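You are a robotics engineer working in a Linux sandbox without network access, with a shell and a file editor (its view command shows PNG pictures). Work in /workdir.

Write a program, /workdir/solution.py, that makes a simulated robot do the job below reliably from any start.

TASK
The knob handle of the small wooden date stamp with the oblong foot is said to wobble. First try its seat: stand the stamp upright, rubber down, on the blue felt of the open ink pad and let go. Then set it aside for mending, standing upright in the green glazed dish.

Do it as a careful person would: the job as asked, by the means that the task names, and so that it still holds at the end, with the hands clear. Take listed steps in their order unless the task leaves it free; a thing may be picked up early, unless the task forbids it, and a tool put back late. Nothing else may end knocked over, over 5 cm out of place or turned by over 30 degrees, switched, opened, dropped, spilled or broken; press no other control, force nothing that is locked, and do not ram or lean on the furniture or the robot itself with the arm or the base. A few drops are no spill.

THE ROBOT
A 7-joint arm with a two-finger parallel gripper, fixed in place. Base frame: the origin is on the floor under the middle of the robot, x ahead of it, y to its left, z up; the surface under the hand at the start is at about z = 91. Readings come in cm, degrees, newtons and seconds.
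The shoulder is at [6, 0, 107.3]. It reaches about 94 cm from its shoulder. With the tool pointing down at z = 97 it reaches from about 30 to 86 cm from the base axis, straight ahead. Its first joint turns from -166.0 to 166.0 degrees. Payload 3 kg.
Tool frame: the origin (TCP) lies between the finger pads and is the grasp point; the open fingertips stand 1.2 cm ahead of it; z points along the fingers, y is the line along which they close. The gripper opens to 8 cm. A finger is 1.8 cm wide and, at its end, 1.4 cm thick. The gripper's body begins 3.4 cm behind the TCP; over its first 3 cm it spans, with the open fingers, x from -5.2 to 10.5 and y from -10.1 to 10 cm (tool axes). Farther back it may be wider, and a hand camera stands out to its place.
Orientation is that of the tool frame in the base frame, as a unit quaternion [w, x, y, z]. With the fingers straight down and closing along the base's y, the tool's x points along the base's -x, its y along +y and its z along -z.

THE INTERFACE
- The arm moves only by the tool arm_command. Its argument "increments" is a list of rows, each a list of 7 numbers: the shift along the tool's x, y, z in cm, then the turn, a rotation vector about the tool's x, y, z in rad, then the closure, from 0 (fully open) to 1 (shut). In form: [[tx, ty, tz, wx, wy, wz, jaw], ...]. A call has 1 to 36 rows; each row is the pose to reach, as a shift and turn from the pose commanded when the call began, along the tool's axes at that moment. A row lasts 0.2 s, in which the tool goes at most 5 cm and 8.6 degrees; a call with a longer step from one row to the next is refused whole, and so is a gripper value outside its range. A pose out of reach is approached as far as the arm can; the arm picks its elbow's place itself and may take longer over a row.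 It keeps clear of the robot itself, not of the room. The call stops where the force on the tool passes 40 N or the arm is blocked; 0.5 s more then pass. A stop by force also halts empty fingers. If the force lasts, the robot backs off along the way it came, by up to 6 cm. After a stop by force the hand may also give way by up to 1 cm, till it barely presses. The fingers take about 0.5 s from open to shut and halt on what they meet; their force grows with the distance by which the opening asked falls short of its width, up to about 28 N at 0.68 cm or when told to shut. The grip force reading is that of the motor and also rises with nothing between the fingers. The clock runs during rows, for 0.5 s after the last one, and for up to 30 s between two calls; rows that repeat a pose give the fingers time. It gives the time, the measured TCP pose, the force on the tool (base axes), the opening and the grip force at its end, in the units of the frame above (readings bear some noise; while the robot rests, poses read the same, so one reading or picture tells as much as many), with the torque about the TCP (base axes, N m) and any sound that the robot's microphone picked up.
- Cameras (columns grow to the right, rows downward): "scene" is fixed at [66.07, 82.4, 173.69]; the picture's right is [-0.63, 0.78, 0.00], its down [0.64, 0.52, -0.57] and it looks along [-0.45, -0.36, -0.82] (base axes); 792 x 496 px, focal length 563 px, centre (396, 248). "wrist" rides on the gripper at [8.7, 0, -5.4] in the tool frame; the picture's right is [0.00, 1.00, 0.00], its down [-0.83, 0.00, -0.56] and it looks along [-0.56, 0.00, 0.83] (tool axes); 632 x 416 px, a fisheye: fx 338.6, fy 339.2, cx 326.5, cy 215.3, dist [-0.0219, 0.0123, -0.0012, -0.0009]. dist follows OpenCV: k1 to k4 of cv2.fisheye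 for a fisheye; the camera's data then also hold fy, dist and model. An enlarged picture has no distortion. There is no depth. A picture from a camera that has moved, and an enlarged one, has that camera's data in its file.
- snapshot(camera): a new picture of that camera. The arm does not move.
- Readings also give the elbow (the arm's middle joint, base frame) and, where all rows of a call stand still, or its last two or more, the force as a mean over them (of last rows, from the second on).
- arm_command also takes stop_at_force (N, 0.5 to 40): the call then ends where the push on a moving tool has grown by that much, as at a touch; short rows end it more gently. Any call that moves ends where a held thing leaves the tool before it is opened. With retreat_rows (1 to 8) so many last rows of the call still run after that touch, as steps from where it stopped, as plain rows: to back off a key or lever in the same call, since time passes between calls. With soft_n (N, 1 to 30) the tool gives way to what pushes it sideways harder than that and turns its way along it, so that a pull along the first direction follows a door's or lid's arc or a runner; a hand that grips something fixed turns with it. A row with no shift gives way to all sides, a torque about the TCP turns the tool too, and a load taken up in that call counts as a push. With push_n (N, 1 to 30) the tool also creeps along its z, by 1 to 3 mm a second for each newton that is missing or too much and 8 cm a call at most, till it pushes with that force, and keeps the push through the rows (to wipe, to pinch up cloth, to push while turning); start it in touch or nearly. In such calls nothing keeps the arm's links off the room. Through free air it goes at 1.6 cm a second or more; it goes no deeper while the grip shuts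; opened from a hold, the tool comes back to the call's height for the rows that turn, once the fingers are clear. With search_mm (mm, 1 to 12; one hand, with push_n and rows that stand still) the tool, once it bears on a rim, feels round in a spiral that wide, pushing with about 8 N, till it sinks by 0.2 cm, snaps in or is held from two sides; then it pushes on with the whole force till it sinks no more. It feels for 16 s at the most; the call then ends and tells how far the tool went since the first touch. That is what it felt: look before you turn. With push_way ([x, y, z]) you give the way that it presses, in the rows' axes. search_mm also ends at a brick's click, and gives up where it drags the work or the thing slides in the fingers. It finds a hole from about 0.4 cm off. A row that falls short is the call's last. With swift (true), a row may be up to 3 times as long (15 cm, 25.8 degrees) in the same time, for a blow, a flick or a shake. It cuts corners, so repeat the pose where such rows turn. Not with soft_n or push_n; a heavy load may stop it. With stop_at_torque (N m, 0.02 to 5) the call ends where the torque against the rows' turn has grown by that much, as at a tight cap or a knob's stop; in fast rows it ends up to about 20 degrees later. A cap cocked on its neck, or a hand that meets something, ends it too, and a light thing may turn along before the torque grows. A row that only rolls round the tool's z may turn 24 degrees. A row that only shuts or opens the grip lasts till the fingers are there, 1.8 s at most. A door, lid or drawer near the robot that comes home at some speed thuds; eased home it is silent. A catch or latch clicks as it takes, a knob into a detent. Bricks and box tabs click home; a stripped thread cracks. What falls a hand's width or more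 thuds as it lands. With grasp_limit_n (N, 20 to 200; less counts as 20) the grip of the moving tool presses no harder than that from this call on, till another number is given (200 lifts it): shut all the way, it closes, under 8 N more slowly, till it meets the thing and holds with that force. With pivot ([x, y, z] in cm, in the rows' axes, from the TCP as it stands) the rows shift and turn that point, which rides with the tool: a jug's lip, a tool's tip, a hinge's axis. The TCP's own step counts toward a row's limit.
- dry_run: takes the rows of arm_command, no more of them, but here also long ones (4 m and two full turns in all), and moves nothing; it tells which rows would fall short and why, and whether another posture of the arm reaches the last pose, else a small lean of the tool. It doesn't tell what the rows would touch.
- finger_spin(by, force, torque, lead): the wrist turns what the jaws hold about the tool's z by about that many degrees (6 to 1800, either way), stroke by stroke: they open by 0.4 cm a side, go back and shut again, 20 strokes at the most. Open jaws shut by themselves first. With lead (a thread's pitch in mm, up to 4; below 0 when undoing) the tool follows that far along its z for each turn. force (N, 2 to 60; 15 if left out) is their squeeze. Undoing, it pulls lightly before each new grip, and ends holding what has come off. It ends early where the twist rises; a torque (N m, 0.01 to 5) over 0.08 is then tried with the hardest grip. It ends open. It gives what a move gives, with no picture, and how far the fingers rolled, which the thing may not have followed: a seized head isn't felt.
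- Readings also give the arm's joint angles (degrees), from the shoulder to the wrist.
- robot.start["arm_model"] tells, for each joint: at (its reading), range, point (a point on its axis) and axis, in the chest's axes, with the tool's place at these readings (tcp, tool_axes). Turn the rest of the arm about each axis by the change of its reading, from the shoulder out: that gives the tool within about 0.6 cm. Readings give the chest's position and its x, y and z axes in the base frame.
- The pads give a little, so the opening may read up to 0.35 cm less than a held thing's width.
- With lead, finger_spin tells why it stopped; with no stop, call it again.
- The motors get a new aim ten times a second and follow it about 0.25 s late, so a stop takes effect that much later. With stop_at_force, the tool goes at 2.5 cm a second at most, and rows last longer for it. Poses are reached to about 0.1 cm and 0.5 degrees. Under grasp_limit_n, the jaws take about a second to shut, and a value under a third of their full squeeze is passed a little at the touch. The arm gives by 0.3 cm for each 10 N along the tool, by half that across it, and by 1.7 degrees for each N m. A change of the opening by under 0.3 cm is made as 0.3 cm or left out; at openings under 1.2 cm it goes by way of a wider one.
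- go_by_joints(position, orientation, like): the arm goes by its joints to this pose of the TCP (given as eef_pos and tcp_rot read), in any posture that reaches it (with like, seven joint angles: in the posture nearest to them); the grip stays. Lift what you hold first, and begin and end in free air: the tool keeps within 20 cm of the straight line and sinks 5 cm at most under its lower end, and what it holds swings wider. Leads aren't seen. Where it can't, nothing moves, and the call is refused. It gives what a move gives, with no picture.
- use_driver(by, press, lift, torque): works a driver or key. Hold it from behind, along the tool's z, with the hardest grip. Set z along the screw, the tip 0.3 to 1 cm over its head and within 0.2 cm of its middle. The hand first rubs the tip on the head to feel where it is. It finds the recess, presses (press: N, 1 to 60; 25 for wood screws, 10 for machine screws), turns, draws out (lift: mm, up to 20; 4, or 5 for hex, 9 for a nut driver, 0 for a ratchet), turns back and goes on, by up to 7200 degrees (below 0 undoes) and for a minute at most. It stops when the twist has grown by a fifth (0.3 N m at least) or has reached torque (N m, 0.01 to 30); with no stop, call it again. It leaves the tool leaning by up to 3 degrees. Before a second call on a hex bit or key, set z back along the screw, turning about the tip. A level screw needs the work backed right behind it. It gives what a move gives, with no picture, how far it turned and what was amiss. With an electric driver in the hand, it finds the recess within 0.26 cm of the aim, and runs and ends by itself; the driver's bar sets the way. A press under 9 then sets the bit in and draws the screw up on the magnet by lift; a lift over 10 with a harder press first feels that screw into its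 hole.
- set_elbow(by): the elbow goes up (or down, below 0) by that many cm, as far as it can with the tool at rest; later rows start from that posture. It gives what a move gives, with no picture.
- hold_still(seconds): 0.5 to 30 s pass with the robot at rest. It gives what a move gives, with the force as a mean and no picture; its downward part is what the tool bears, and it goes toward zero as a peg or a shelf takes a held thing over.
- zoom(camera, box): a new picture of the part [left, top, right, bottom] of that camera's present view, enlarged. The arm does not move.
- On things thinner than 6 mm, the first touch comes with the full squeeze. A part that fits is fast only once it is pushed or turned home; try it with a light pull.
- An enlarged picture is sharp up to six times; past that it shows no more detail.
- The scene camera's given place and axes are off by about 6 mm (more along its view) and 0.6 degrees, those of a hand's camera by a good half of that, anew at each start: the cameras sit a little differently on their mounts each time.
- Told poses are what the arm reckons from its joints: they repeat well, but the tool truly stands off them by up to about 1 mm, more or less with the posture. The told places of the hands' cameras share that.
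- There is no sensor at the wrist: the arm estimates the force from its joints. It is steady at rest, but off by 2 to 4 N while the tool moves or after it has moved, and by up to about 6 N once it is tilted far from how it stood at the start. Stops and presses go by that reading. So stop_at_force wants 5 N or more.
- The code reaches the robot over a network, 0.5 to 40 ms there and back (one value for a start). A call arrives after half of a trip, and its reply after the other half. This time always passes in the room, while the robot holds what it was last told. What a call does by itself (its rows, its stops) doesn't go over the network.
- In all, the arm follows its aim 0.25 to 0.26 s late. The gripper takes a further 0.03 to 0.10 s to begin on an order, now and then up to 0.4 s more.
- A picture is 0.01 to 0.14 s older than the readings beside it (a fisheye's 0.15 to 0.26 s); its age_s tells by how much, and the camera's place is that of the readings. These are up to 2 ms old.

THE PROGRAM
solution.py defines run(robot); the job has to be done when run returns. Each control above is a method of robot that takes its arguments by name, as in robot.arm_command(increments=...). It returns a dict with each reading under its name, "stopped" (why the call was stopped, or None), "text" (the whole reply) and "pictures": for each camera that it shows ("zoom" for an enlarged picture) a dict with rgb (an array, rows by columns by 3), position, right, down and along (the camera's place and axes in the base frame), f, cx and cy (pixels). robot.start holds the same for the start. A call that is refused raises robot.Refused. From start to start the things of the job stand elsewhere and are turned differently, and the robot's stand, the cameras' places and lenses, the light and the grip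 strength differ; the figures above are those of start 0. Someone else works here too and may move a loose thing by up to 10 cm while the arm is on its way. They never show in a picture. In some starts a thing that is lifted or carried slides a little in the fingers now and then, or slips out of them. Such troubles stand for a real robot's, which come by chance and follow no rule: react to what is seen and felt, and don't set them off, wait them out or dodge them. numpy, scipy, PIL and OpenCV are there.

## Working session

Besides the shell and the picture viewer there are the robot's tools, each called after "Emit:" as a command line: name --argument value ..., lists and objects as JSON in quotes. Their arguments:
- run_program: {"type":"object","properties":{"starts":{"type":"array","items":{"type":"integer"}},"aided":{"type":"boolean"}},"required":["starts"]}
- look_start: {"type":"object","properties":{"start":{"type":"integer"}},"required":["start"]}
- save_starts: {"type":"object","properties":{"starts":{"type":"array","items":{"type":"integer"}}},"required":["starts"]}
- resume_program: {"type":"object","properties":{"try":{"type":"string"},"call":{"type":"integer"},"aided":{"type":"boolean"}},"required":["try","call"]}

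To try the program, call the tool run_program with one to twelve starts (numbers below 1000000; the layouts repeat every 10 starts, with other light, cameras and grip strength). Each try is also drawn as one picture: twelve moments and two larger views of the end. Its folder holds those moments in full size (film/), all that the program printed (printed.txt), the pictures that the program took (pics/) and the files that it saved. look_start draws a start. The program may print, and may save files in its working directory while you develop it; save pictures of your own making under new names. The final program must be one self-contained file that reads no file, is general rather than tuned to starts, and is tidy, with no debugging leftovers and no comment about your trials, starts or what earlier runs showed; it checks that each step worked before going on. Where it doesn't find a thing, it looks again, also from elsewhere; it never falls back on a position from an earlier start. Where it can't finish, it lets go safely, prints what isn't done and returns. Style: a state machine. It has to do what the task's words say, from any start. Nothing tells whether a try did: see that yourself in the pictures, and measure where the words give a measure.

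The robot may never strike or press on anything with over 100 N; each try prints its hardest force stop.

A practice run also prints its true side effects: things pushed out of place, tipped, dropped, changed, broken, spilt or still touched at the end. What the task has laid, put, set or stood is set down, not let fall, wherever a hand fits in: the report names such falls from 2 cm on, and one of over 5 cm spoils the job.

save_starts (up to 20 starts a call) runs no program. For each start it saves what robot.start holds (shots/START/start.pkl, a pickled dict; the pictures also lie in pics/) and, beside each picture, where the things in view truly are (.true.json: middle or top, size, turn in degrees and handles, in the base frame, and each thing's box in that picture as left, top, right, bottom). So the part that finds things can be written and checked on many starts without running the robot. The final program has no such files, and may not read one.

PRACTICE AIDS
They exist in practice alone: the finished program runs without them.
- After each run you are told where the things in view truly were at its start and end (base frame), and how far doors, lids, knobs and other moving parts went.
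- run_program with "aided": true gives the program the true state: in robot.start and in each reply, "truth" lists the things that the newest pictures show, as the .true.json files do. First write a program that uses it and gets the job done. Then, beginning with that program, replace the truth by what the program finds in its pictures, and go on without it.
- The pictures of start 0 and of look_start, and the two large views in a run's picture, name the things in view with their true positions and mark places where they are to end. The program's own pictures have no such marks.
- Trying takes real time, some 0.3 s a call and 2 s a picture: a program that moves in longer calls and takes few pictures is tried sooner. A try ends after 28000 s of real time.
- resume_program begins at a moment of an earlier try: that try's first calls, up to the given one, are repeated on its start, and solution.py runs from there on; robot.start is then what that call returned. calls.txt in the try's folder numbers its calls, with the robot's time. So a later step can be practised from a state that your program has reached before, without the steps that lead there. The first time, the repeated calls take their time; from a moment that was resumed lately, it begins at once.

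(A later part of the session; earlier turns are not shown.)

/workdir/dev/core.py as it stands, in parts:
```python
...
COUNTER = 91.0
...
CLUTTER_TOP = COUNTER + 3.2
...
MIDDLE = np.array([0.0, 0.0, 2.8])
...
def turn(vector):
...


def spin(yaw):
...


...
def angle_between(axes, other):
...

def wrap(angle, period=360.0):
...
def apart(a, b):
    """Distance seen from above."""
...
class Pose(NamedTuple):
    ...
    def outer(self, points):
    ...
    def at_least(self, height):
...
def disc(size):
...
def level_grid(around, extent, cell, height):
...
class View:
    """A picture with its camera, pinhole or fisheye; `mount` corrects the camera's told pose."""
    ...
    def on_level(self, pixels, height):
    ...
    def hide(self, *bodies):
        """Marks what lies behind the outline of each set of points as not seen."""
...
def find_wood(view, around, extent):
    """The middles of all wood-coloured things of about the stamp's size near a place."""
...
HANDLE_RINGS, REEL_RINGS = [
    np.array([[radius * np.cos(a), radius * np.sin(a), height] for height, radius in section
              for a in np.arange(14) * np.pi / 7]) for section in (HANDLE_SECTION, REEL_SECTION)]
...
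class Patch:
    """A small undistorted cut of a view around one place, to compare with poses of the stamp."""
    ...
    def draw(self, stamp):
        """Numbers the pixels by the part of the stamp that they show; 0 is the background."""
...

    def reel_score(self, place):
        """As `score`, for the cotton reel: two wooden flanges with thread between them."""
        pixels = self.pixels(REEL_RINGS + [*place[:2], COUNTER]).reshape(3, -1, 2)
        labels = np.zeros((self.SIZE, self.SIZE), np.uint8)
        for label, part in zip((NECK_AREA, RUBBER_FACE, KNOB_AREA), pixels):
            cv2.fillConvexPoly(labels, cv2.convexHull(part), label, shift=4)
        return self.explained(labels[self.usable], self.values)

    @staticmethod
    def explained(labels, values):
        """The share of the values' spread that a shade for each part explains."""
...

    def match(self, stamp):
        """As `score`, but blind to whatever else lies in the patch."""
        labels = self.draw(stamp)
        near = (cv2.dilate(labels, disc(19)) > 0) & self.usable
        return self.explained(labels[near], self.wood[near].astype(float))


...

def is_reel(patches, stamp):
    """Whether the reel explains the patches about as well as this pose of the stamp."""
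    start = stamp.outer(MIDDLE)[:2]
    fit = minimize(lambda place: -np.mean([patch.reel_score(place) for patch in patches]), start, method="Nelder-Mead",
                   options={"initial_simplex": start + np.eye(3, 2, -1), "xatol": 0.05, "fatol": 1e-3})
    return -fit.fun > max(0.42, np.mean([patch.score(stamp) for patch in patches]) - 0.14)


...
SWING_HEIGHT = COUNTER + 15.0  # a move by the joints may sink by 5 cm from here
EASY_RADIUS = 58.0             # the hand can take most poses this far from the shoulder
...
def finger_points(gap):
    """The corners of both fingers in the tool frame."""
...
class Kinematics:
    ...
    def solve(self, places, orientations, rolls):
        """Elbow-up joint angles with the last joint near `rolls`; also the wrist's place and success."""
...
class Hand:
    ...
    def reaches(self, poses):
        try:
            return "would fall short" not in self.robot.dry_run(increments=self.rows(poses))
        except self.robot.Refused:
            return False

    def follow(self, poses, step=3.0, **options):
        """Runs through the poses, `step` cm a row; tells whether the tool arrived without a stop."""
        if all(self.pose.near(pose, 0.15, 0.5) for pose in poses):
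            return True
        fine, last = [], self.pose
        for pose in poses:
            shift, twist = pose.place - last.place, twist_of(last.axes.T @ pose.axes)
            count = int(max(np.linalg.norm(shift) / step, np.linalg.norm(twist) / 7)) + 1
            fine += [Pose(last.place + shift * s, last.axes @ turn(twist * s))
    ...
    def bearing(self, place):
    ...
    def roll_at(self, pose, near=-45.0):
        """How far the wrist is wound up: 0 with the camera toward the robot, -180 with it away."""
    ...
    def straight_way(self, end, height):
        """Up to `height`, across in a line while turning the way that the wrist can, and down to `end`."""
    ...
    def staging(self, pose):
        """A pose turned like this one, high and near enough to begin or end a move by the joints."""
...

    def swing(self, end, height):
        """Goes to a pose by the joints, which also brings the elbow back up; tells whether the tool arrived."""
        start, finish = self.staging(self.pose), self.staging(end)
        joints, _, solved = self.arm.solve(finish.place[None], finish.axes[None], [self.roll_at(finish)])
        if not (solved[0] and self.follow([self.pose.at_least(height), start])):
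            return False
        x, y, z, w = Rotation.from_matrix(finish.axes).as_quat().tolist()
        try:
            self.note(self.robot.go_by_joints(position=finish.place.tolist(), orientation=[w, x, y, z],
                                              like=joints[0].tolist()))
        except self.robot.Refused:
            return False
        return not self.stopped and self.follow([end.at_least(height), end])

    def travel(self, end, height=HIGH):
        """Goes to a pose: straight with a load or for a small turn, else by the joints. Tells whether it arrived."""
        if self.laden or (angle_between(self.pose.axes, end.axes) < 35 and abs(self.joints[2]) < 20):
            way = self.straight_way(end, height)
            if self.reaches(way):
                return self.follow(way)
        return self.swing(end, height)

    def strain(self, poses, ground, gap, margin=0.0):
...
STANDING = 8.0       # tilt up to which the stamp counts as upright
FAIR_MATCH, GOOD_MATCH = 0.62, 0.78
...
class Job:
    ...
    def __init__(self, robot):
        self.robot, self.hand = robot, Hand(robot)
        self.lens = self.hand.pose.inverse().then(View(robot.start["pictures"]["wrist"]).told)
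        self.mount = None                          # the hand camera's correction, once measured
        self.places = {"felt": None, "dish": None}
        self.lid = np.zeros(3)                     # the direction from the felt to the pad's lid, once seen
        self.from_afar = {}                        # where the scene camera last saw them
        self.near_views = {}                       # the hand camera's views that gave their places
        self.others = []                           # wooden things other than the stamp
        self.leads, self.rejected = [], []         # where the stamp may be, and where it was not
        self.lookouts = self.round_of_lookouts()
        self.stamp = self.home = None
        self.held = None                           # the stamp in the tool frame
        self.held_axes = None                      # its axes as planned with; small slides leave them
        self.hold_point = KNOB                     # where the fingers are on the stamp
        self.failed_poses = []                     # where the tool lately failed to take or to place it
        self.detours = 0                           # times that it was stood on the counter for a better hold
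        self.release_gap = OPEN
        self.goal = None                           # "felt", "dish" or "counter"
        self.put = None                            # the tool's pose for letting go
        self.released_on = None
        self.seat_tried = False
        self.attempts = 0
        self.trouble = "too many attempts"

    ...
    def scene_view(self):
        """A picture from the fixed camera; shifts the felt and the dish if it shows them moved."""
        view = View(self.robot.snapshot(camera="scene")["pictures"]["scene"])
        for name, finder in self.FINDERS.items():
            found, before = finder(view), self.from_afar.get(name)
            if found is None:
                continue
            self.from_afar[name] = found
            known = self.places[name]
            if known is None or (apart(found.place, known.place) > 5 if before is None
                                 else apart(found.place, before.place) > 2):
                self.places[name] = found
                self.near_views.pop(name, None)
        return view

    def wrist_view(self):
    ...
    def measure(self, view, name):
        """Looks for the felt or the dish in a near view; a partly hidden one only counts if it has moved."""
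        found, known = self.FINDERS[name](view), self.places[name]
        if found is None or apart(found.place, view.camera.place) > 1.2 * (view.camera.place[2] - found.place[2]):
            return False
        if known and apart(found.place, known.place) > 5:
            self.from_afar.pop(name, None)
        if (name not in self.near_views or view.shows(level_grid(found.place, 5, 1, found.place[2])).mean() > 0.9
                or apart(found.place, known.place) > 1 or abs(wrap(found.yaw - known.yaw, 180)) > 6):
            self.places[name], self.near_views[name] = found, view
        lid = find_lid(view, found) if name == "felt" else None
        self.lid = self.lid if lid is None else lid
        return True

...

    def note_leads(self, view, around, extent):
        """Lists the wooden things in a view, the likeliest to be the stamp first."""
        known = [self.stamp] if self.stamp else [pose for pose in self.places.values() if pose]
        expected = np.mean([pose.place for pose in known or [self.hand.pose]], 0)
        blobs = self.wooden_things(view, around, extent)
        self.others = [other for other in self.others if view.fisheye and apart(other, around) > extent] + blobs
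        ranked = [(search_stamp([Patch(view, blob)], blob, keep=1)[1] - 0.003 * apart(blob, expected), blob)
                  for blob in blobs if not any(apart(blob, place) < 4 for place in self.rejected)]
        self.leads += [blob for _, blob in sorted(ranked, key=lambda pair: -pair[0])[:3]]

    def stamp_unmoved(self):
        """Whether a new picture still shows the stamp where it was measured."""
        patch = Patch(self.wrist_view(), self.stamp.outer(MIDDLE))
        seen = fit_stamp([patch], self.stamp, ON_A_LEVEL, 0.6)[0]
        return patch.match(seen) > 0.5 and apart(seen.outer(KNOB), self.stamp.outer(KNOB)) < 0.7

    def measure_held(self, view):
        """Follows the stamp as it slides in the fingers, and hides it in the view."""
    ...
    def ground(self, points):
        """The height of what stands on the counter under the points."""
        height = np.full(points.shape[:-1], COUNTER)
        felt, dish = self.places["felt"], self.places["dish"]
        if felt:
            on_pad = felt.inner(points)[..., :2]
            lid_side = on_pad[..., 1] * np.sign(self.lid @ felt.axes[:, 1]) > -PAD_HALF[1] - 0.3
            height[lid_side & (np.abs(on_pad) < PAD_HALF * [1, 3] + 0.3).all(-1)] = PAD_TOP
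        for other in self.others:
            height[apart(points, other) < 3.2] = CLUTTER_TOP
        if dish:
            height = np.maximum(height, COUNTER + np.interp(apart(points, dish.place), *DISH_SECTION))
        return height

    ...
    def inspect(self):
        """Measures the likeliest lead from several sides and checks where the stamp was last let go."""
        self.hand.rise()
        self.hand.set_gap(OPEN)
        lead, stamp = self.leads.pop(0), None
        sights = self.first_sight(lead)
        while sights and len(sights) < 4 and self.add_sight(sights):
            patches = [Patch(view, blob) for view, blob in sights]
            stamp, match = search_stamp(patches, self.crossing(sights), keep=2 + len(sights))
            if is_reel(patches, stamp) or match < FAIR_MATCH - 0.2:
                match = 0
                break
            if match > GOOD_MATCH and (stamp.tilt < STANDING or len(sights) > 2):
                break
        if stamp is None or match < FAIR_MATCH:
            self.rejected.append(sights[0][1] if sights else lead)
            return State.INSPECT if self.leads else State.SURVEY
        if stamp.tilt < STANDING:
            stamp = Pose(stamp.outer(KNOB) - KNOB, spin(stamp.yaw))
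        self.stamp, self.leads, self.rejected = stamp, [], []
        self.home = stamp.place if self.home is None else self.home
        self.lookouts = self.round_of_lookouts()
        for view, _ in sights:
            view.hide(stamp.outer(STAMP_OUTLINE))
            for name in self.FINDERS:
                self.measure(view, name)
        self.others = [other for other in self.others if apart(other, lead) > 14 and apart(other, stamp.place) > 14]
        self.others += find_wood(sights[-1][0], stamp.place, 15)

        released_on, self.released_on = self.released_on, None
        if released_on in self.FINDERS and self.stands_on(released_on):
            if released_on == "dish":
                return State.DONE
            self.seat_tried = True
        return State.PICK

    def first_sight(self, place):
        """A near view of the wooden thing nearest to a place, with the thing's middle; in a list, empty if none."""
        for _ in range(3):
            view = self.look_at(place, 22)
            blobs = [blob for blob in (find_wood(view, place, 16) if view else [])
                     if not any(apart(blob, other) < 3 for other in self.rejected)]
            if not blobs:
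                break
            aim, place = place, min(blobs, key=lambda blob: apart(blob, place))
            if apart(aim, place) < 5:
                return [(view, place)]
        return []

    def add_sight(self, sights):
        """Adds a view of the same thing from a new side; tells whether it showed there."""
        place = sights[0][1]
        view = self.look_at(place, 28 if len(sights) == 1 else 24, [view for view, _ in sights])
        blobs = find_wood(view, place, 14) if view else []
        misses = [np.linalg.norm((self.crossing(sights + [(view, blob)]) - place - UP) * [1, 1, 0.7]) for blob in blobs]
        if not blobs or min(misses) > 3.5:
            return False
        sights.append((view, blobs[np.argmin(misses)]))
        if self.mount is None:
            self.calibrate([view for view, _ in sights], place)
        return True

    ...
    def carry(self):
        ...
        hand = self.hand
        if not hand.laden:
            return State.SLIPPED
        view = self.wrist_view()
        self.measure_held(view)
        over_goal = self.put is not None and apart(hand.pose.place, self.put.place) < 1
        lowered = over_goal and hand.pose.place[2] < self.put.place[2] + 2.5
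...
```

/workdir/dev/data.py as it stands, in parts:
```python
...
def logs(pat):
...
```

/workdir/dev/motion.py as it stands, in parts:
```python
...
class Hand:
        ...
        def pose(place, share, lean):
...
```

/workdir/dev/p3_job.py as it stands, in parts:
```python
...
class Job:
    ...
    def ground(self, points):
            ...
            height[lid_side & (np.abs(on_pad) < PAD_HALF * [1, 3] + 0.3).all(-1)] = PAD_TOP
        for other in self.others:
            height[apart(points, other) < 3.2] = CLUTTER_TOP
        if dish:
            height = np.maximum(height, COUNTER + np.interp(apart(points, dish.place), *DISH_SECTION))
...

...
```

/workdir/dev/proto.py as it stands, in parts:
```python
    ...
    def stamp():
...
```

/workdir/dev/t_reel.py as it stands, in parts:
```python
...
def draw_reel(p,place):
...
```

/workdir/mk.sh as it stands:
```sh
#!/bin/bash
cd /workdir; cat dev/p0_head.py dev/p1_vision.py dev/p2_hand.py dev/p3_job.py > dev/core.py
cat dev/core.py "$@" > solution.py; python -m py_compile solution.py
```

```bash
cd /workdir && cp -r dev dev_bak_018 2>/dev/null; cat > dev/ed.py <<'E'
def sub(p,pairs):
    s=open(p).read()
    for a,b in pairs:
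        assert s.count(a)==1,(p,s.count(a),a)
        s=s.replace(a,b)
    open(p,'w').write(s)
E
python - <<'E'
import sys; sys.path.insert(0,'dev')
from ed import sub
s=open('dev/p1_vision.py').read()
old_isreel=s[s.index('def is_reel('):]
sub('dev/p1_vision.py',[
('''    def reel_score(self, place):
        """As `score`, for the cotton reel: two wooden flanges with thread between them."""
''','''    def draw_reel(self, place):
        """As `draw`, for the cotton reel: two wooden flanges with thread between them."""
'''),
('''            cv2.fillConvexPoly(labels, cv2.convexHull(part), label, shift=4)
        return self.explained(labels[self.usable], self.values)
''','''            cv2.fillConvexPoly(labels, cv2.convexHull(part), label, shift=4)
        return labels
'''),
('''    def match(self, stamp):
        """As `score`, but blind to whatever else lies in the patch."""
        labels = self.draw(stamp)
        near = (cv2.dilate(labels, disc(19)) > 0) & self.usable
        return self.explained(labels[near], self.wood[near].astype(float))
''','''    def agreement(self, labels):
        """How well a drawing explains its own surroundings, whatever else lies in the patch."""
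        near = (cv2.dilate(labels, disc(19)) > 0) & self.usable
        return self.explained(labels[near], self.wood[near].astype(float))

    def match(self, stamp):
        return self.agreement(self.draw(stamp))
'''),
(old_isreel,'''def find_reel(view, blob):
    """Where the cotton reel stands in a wooden blob, which may also take in the stamp; None if it is not there."""
    patch = Patch(view, blob)

    def misfit(place):
        labels = patch.draw_reel(place)
        in_sight = np.count_nonzero(labels[patch.usable]) > 0.85 * np.count_nonzero(labels)
        return -patch.agreement(labels) if in_sight else 0.0

    start = min(level_grid(blob, 3.6, 0.6, COUNTER).reshape(-1, 3), key=misfit)[:2]
    fit = minimize(misfit, start, method="Nelder-Mead",
                   options={"initial_simplex": start + 0.4 * np.eye(3, 2, -1), "xatol": 0.03, "fatol": 1e-3})
    return np.array([*fit.x, COUNTER]) if -fit.fun > 0.7 else None
'''),
])
sub('dev/p2_hand.py',[
('''    def swing(self, end, height):
        """Goes to a pose by the joints, which also brings the elbow back up; tells whether the tool arrived."""
        start, finish = self.staging(self.pose), self.staging(end)
        joints, _, solved = self.arm.solve(finish.place[None], finish.axes[None], [self.roll_at(finish)])
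        if not (solved[0] and self.follow([self.pose.at_least(height), start])):
            return False
''','''    def glide(self, end, height):
        """Goes to a pose on the straight way. Tells whether the tool arrived; None if it can't go that way."""
        way = self.straight_way(end, height)
        return self.follow(way) if self.reaches(way) else None

    def swing(self, end, height):
        """As `glide`, but by the joints, which also brings the elbow back up."""
        start, finish = self.staging(self.pose), self.staging(end)
        joints, _, solved = self.arm.solve(finish.place[None], finish.axes[None], [self.roll_at(finish)])
        if not solved[0]:
            return None
        if not self.follow([self.pose.at_least(height), start]):
            return False if self.stopped else None
'''),
('''        except self.robot.Refused:
            return False
        return not self.stopped and self.follow([end.at_least(height), end])
''','''        except self.robot.Refused:
            return None
        return not self.stopped and self.follow([end.at_least(height), end])

    def edge_out(self, end, height):
        """As `swing`, after a first stretch toward the pose without turning; that frees a cramped arm."""
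        sweep = np.clip(wrap(self.bearing(end.place) - self.bearing(self.pose.place)), -30, 30)
        place = self.arm.shoulder + spin(self.bearing(self.pose.place) + sweep) @ [EASY_RADIUS, 0, 0]
        place[2] = max(self.pose.place[2], SWING_HEIGHT)
        return self.glide(Pose(place, spin(sweep) @ self.pose.axes), height) and self.swing(end, height)
'''),
('''        """Goes to a pose: straight with a load or for a small turn, else by the joints. Tells whether it arrived."""
        if self.laden or (angle_between(self.pose.axes, end.axes) < 35 and abs(self.joints[2]) < 20):
            way = self.straight_way(end, height)
            if self.reaches(way):
                return self.follow(way)
        return self.swing(end, height)
''','''        """Goes to a pose, by choice straight with a load or for a small turn. Tells whether the tool arrived."""
        straight = self.laden or (angle_between(self.pose.axes, end.axes) < 35 and abs(self.joints[2]) < 20)
        for move in (self.glide, self.swing, self.edge_out) if straight else (self.swing, self.edge_out, self.glide):
            arrived = move(end, height)
            if arrived is not None:
                return arrived
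        return False
'''),
])
sub('dev/p3_job.py',[
('''        self.from_afar = {}                        # where the scene camera last saw them
''','''        self.from_afar = {"felt": [], "dish": []}  # where the scene camera has seen them
'''),
('''        self.others = []                           # wooden things other than the stamp
''','''        self.others = []                           # wooden things other than the stamp
        self.reel = None                           # the one of them that is known by its shape
'''),
('''            found, before = finder(view), self.from_afar.get(name)
            if found is None:
                continue
            self.from_afar[name] = found
            known = self.places[name]
            if known is None or (apart(found.place, known.place) > 5 if before is None
                                 else apart(found.place, before.place) > 2):
                self.places[name] = found
                self.near_views.pop(name, None)
''','''            found, known = finder(view), self.places[name]
            if found is None:
                continue
            if known is None or apart([known.place, *self.from_afar[name]], found.place).min() > 2:
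                self.places[name] = found
                self.near_views.pop(name, None)
            self.from_afar[name].append(found.place)
'''),
('''        if known and apart(found.place, known.place) > 5:
            self.from_afar.pop(name, None)
''',''),
('''    def note_leads(self, view, around, extent):''','''    def hide_reel(self, view):
        if self.reel is not None:
            view.hide(self.reel + REEL_RINGS * [1.12, 1.12, 1.04])
        return view

    def candidates(self, view, around, extent):
        """The wooden things in a near view but for the reel, which is measured and hidden."""
        for blob in find_wood(view, around, extent):
            reel = find_reel(view, blob)
            self.reel = self.reel if reel is None else reel
        return find_wood(self.hide_reel(view), around, extent)

    def note_leads(self, view, around, extent):'''),
('patch = Patch(self.wrist_view(), self.stamp.outer(MIDDLE))','patch = Patch(self.hide_reel(self.wrist_view()), self.stamp.outer(MIDDLE))'),
('''        view = self.wrist_view()
        self.measure_held(view)
''','''        view = self.hide_reel(self.wrist_view())
        self.measure_held(view)
'''),
('height[apart(points, other) < 3.2] = CLUTTER_TOP','height[apart(points, other) < 2.6] = CLUTTER_TOP'),
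('''            if is_reel(patches, stamp) or match < FAIR_MATCH - 0.2:
                match = 0
                break
            if match > GOOD_MATCH and (stamp.tilt < STANDING or len(sights) > 2):
''','''            if match < FAIR_MATCH - 0.2 or match > GOOD_MATCH and (stamp.tilt < STANDING or len(sights) > 2):
'''),
('''        self.others += find_wood(sights[-1][0], stamp.place, 15)
''','''        self.others += find_wood(sights[-1][0], stamp.place, 15) + [self.reel] * (self.reel is not None)
'''),
('for blob in (find_wood(view, place, 16) if view else [])','for blob in (self.candidates(view, place, 16) if view else [])'),
('blobs = find_wood(view, place, 14) if view else []','blobs = self.candidates(view, place, 14) if view else []'),
])
E
./mk.sh dev/dbg.py; awk 'length>120{print FILENAME": "FNR": "length}' dev/p[0-3]*.py
cat > dev/t_reel2.py <<'E'
import sys,time,pickle;sys.path.insert(0,'dev')
import core
from core import *; from data import *
from multiprocessing import Pool
np.set_printoptions(precision=2,suppress=True,linewidth=200)
best=[]
_m=core.minimize
def m(*a,**k):
    r=_m(*a,**k); best.append(-r.fun); return r
core.minimize=m
def one(n):
    out=[]
    try: L=logs(n)
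    except Exception: return out
    R=[e['T']['wick reel']['centre'] for e in L if 'wick reel' in e['T']]
    for i,e in enumerate(L):
        if e['cam']!='wrist' or e['tag']!='inspect': continue
        v=View(e['pic'],Pose(*e['mount'])) if e['mount'] else View(e['pic']); v.hide(*Pose(*e['pose']).outer(finger_points(e['gap'])))
        aim=v.on_level(v.centre+[0,-30],93.8)
        for b in find_wood(v,aim,16):
            r=find_reel(v,b); s=e['T'].get('date stamp')
            isreel=bool(R) and min(apart(x,b) for x in R)<4
            kind='reel' if isreel else 'stamp' if s and apart(s['centre'],b)<5 else 'other'
            out.append((n,i,kind,best[-1],None if r is None or not R else min(apart(x,r) for x in R),b))
    return out
if __name__=='__main__':
    N=[f.split('/')[1] for f in sorted(glob.glob('runs/'+sys.argv[1]+'/log.pkl'))]
    R=sum(Pool(2).map(one,N),[])
    for k in ('reel','stamp','other'):
        v=[r[3] for r in R if r[2]==k]; print(k,len(v),v and np.percentile(v,[0,1,10,50,90,99,100]))
    for r in R:
        if (r[2]=='reel' and (r[3]<0.7 or r[4]>0.5)) or (r[2]!='reel' and r[3]>0.6): print(r)
E
time python dev/t_reel2.py '01[1-8]*' | cut -c1-170 | head -70
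```

```text
reel 112 [0.5  0.52 0.82 0.86 0.89 0.93 0.94]
stamp 527 [-0.1  -0.01  0.2   0.36  0.46  0.57  0.6 ]
other 205 [-0.96 -0.71 -0.28  0.1   0.41  0.62  0.85]
('011_start11', 74, 'other', np.float64(0.618286661872561), None, array([12.05, 58.48, 93.8 ]))
('011_start13', 12, 'other', np.float64(0.6212192400852636), None, array([13.94, 61.66, 93.8 ]))
('011_start15', 3, 'reel', np.float64(0.8501669871870896), np.float64(0.9423450062321492), array([63.45, 14.92, 93.8 ]))
('011_start15', 4, 'reel', np.float64(0.8478346120367487), np.float64(0.9779347641308499), array([63.2 , 15.73, 93.8 ]))
('015_start15', 3, 'reel', np.float64(0.8630123512406636), np.float64(0.963315591220688), array([63.48, 14.91, 93.8 ]))
('015_start15', 4, 'reel', np.float64(0.8545766214068864), np.float64(0.9363064647887044), array([63.16, 15.69, 93.8 ]))
('016_start21', 4, 'reel', np.float64(0.8400678079320653), np.float64(0.5284022803588012), array([49.29, 63.68, 93.8 ]))
('016_start21', 5, 'reel', np.float64(0.8703777747054953), np.float64(0.7796564991574502), array([49.2, 64.9, 93.8]))
('016_start22', 37, 'reel', np.float64(0.5803051983623537), None, array([58.82, 62.79, 93.8 ]))
('016_start25', 16, 'other', np.float64(0.8460313082142491), np.float64(0.09890207520290141), array([68.85, 19.8 , 93.8 ]))
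('016_start26', 5, 'reel', np.float64(0.8507297793998989), np.float64(0.7798589130643577), array([52.95, 53.26, 93.8 ]))
('016_start26', 32, 'stamp', np.float64(0.6015784876259088), None, array([70.65, 41.72, 93.8 ]))
('017_start35', 4, 'reel', np.float64(0.8693893980424151), np.float64(0.6009306133507698), array([63.04, 14.96, 93.8 ]))
('017_start36', 4, 'reel', np.float64(0.8399606407182724), np.float64(0.5135777867853857), array([52.01, 53.8 , 93.8 ]))
('017_start39', 3, 'reel', np.float64(0.9040983203964033), np.float64(0.5597610185900223), array([31.49, 59.93, 93.8 ]))
('018_start46', 3, 'reel', np.float64(0.8293016008855618), np.float64(0.5602437917948547), array([51.96, 53.41, 93.8 ]))
('018_start46', 4, 'reel', np.float64(0.8604399639127001), np.float64(0.6980389739999506), array([52.07, 53.01, 93.8 ]))
('018_start49', 23, 'reel', np.float64(0.5420116461941082), None, array([30.28, 60.06, 93.8 ]))
('018_start49', 42, 'reel', np.float64(0.4986573385358176), None, array([29.65, 60.65, 93.8 ]))
('018_start49', 59, 'reel', np.float64(0.5198639047973852), None, array([29.66, 60.56, 93.8 ]))
real	0m23.549s
user	0m40.220s
sys	0m1.853s
```

```bash
cd /workdir && python - <<'E'
import sys; sys.path.insert(0,'dev')
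from ed import sub
sub('dev/p3_job.py',[
('''        self.reel = None                           # the one of them that is known by its shape
''','''        self.reels = []                            # those of them that were told by their shape
'''),
('''    def hide_reel(self, view):
        if self.reel is not None:
            view.hide(self.reel + REEL_RINGS * [1.12, 1.12, 1.04])
        return view
''','''    def hide_reel(self, view):
        view.hide(*[reel + REEL_RINGS * [1.12, 1.12, 1.04] for reel in self.reels])
        return view
'''),
('''        for blob in find_wood(view, around, extent):
            reel = find_reel(view, blob)
            self.reel = self.reel if reel is None else reel
''','''        reels = [find_reel(view, blob) for blob in find_wood(view, around, extent)]
        self.reels = [reel for reel in reels if reel is not None] or self.reels
'''),
(' + [self.reel] * (self.reel is not None)',''),
('''        for other in self.others:
            height[''','''        for other in self.others + self.reels:
            height['''),
('''        for other in self.others:
            cost += 6 * np.maximum(0, 11 - apart(spots, other))
''','''        for other in self.others + self.reels:
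            cost += 6 * np.maximum(0, 11 - apart(spots, other))
'''),
])
E
./mk.sh dev/dbg.py
```

```text
(no output)
```

Emit:
run_program --starts '[41,48,49,50,51,52,53,54,55,56,57,58]' --aided true

```text
start 41: the program ran to its end; ended at 91 s after 75 calls; force stops 0; side effects: none; picture: runs/019_start41/film.png
truly, at the start (base frame, cm): date stamp middle [34.2, 32.8, 94.5], turned 141.0 degrees; ink pad top [0.2, 69.4, 92.4], turned 3.0 degrees; quince bowl top [56.2, 35.7, 91.7], turned 66.0 degrees; ink pad middle [0.0, 73.0, 91.8], turned 3.0 degrees
truly, at the end (base frame, cm): date stamp middle [55.5, 36.0, 95.2], turned 124.0 degrees; ink pad top [0.2, 69.4, 92.4], turned 3.0 degrees; quince bowl top [56.2, 35.7, 91.7], turned 66.0 degrees; green glazed dish middle [56.2, 35.7, 94.1], turned 66.0 degrees; wick reel middle [49.0, 64.1, 92.5], turned -45.0 degrees
Done: the stamp stood free on the felt and now stands in the dish.

start 48: the program ran to its end; ended at 14 s after 676 calls; force stops 0; side effects: none; picture: runs/019_start48/film.png
truly, at the start (base frame, cm): date stamp middle [15.1, 63.6, 94.5], turned -29.0 degrees; ink pad top [12.5, 89.4, 92.4], turned 173.0 degrees; quince bowl top [38.5, 46.5, 91.7], turned 66.0 degrees
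truly, at the end (base frame, cm): date stamp middle [15.1, 63.6, 94.5], turned -29.0 degrees; ink pad top [12.5, 89.4, 92.4], turned 173.0 degrees; quince bowl top [38.5, 46.5, 91.7], turned 66.0 degrees
Not done: trying the seat on the felt, and standing the stamp in the dish (not found: stamp).

start 49: the program ran to its end; ended at 98 s after 79 calls; force stops 0; side effects: none; picture: runs/019_start49/film.png
truly, at the start (base frame, cm): date stamp middle [18.7, 39.1, 94.5], turned -153.0 degrees; ink pad top [16.1, 82.9, 92.4], turned 91.0 degrees; quince bowl top [55.6, 40.9, 91.7], turned -25.0 degrees; green glazed dish middle [55.6, 40.9, 94.1], turned -25.0 degrees
truly, at the end (base frame, cm): date stamp middle [55.8, 41.1, 95.2], turned -139.0 degrees; ink pad top [16.1, 83.0, 92.4], turned 91.0 degrees; quince bowl top [55.6, 40.9, 91.7], turned -25.0 degrees; green glazed dish middle [55.6, 40.9, 94.1], turned -25.0 degrees; wick reel middle [32.0, 60.2, 92.5], turned -45.0 degrees
Done: the stamp stood free on the felt and now stands in the dish.

start 50: the program ran to its end; ended at 92 s after 77 calls; force stops 0; side effects: none; picture: runs/019_start50/film.png
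truly, at the start (base frame, cm): date stamp middle [33.7, 47.2, 94.5], turned -117.0 degrees; ink pad top [2.0, 72.4, 92.4], turned -171.0 degrees; quince bowl top [57.4, 41.7, 91.7], turned -31.0 degrees; wick reel middle [25.0, 66.7, 92.5], turned 0.0 degrees; ink pad middle [2.6, 68.8, 91.8], turned -171.0 degrees
truly, at the end (base frame, cm): date stamp middle [57.2, 41.3, 95.2], turned 139.0 degrees; ink pad top [2.0, 72.4, 92.4], turned -171.0 degrees; quince bowl top [57.4, 41.7, 91.7], turned -31.0 degrees; green glazed dish middle [57.4, 41.7, 94.1], turned -31.0 degrees
Done: the stamp stood free on the felt and now stands in the dish.

start 51: the program ran to its end; ended at 91 s after 74 calls; force stops 0; side effects: none; picture: runs/019_start51/film.png
truly, at the start (base frame, cm): date stamp middle [34.2, 32.8, 94.5], turned 140.0 degrees; ink pad top [0.2, 69.4, 92.4], turned 3.0 degrees; quince bowl top [56.2, 35.7, 91.7], turned 66.0 degrees; ink pad middle [0.1, 73.0, 91.8], turned 3.0 degrees
truly, at the end (base frame, cm): date stamp middle [56.8, 34.4, 95.2], turned 124.0 degrees; ink pad top [0.2, 69.4, 92.4], turned 3.0 degrees; quince bowl top [56.2, 35.7, 91.7], turned 66.0 degrees; green glazed dish middle [56.2, 35.7, 94.1], turned 66.0 degrees; wick reel middle [49.1, 64.1, 92.5], turned -45.0 degrees
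Done: the stamp stood free on the felt and now stands in the dish.

start 52: the program ran to its end; ended at 347 s after 228 calls; force stops 0; side effects: none; picture: runs/019_start52/film.png
truly, at the start (base frame, cm): date stamp middle [34.6, 41.0, 94.5], turned 69.0 degrees; ink pad top [49.6, 75.9, 92.4], turned 65.0 degrees; quince bowl top [73.7, 53.3, 91.7], turned 155.0 degrees
truly, at the end (base frame, cm): date stamp middle [73.8, 53.3, 95.2], turned 47.0 degrees; ink pad top [49.6, 75.9, 92.4], turned 64.0 degrees; quince bowl top [73.7, 53.3, 91.7], turned 155.0 degrees; green glazed dish middle [73.7, 53.3, 94.1], turned 155.0 degrees; wick reel middle [57.7, 62.5, 92.5], turned -45.0 degrees
The stamp slipped out of the fingers; looking for it.
The stamp slipped out of the fingers; looking for it.
The stamp slipped out of the fingers; looking for it.
Done: the stamp stood free on the felt and now stands in the dish.

start 53: the program ran to its end; ended at 92 s after 76 calls; force stops 0; side effects: none; picture: runs/019_start53/film.png
truly, at the start (base frame, cm): date stamp middle [37.7, 29.5, 94.5], turned 120.0 degrees; ink pad top [16.0, 54.1, 92.4], turned -101.0 degrees; quince bowl top [67.5, 38.5, 91.7], turned 108.0 degrees
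truly, at the end (base frame, cm): date stamp middle [67.7, 38.4, 95.2], turned 35.0 degrees; ink pad top [16.0, 54.2, 92.4], turned -101.0 degrees; quince bowl top [67.5, 38.5, 91.7], turned 108.0 degrees; green glazed dish middle [67.5, 38.5, 94.1], turned 108.0 degrees; wick reel middle [51.9, 66.0, 92.5], turned -45.0 degrees
Done: the stamp stood free on the felt and now stands in the dish.

start 54: the program ran to its end; ended at 87 s after 77 calls; force stops 0; side effects: none; picture: runs/019_start54/film.png
truly, at the start (base frame, cm): date stamp middle [45.8, 42.0, 94.5], turned 96.0 degrees; ink pad top [34.1, 69.8, 92.4], turned -125.0 degrees; quince bowl top [58.0, 20.0, 91.7], turned 150.0 degrees
truly, at the end (base frame, cm): date stamp middle [57.9, 19.3, 95.2], turned -2.0 degrees; ink pad top [34.2, 69.8, 92.4], turned -125.0 degrees; quince bowl top [58.0, 20.0, 91.7], turned 150.0 degrees; green glazed dish middle [58.0, 20.0, 94.1], turned 150.0 degrees
Done: the stamp stood free on the felt and now stands in the dish.

start 55: the program ran to its end; ended at 87 s after 74 calls; force stops 0; side effects: none; picture: runs/019_start55/film.png
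truly, at the start (base frame, cm): date stamp middle [51.6, 8.7, 94.5], turned 116.0 degrees; ink pad top [46.0, 48.8, 92.4], turned 1.0 degrees; quince bowl top [66.2, -13.0, 91.7], turned 122.0 degrees; wick reel middle [62.4, 15.0, 92.5], turned -90.0 degrees; ink pad middle [45.9, 52.4, 91.8], turned 1.0 degrees
truly, at the end (base frame, cm): date stamp middle [67.1, -13.6, 95.2], turned 123.0 degrees; ink pad top [46.0, 48.8, 92.4], turned 1.0 degrees; quince bowl top [66.2, -13.0, 91.7], turned 122.0 degrees; green glazed dish middle [66.2, -13.0, 94.1], turned 122.0 degrees; wick reel middle [62.4, 15.0, 92.5], turned -90.0 degrees
Done: the stamp stood free on the felt and now stands in the dish.

start 56: the program ran to its end; ended at 95 s after 81 calls; force stops 0; side effects: none; picture: runs/019_start56/film.png
truly, at the start (base frame, cm): date stamp middle [40.6, 43.6, 94.5], turned -157.0 degrees; ink pad top [21.9, 74.6, 92.4], turned -15.0 degrees; quince bowl top [70.8, 42.0, 91.7], turned -82.0 degrees; wick reel middle [52.4, 53.6, 92.5], turned -45.0 degrees; ink pad middle [22.8, 78.1, 91.8], turned -15.0 degrees
truly, at the end (base frame, cm): date stamp middle [70.6, 41.7, 95.2], turned 126.0 degrees; ink pad top [21.8, 74.7, 92.4], turned -15.0 degrees; quince bowl top [70.8, 42.0, 91.7], turned -82.0 degrees; green glazed dish middle [70.8, 42.0, 94.1], turned -82.0 degrees; wick reel middle [52.4, 53.6, 92.5], turned -45.0 degrees
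Done: the stamp stood free on the felt and now stands in the dish.

start 57: the program ran to its end; ended at 157 s after 124 calls; force stops 0; side effects: none; picture: runs/019_start57/film.png
truly, at the start (base frame, cm): date stamp middle [47.9, 40.1, 94.5], turned 152.0 degrees; ink pad top [49.3, 77.2, 92.4], turned 46.0 degrees; quince bowl top [69.9, 53.4, 91.7], turned 4.0 degrees
truly, at the end (base frame, cm): date stamp middle [69.8, 52.4, 95.2], turned 175.0 degrees; ink pad top [49.4, 77.2, 92.4], turned 46.0 degrees; quince bowl top [69.9, 53.4, 91.7], turned 4.0 degrees; green glazed dish middle [69.9, 53.4, 94.1], turned 4.0 degrees; wick reel middle [59.5, 73.7, 92.5], turned -45.0 degrees; ink pad middle [46.8, 79.6, 91.8], turned 46.0 degrees
Done: the stamp stood free on the felt and now stands in the dish.

start 58: the program ran to its end; ended at 105 s after 79 calls; force stops 0; side effects: none; picture: runs/019_start58/film.png
truly, at the start (base frame, cm): date stamp middle [15.0, 63.6, 94.5], turned -29.0 degrees; ink pad top [12.4, 89.4, 92.4], turned 173.0 degrees; quince bowl top [38.5, 46.5, 91.7], turned 66.0 degrees
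truly, at the end (base frame, cm): date stamp middle [38.6, 46.5, 95.2], turned -35.0 degrees; ink pad top [12.4, 89.4, 92.4], turned 173.0 degrees; quince bowl top [38.5, 46.5, 91.7], turned 66.0 degrees; green glazed dish middle [38.5, 46.5, 94.1], turned 66.0 degrees; wick reel middle [33.8, 79.3, 92.5], turned -45.0 degrees
Done: the stamp stood free on the felt and now stands in the dish.
```

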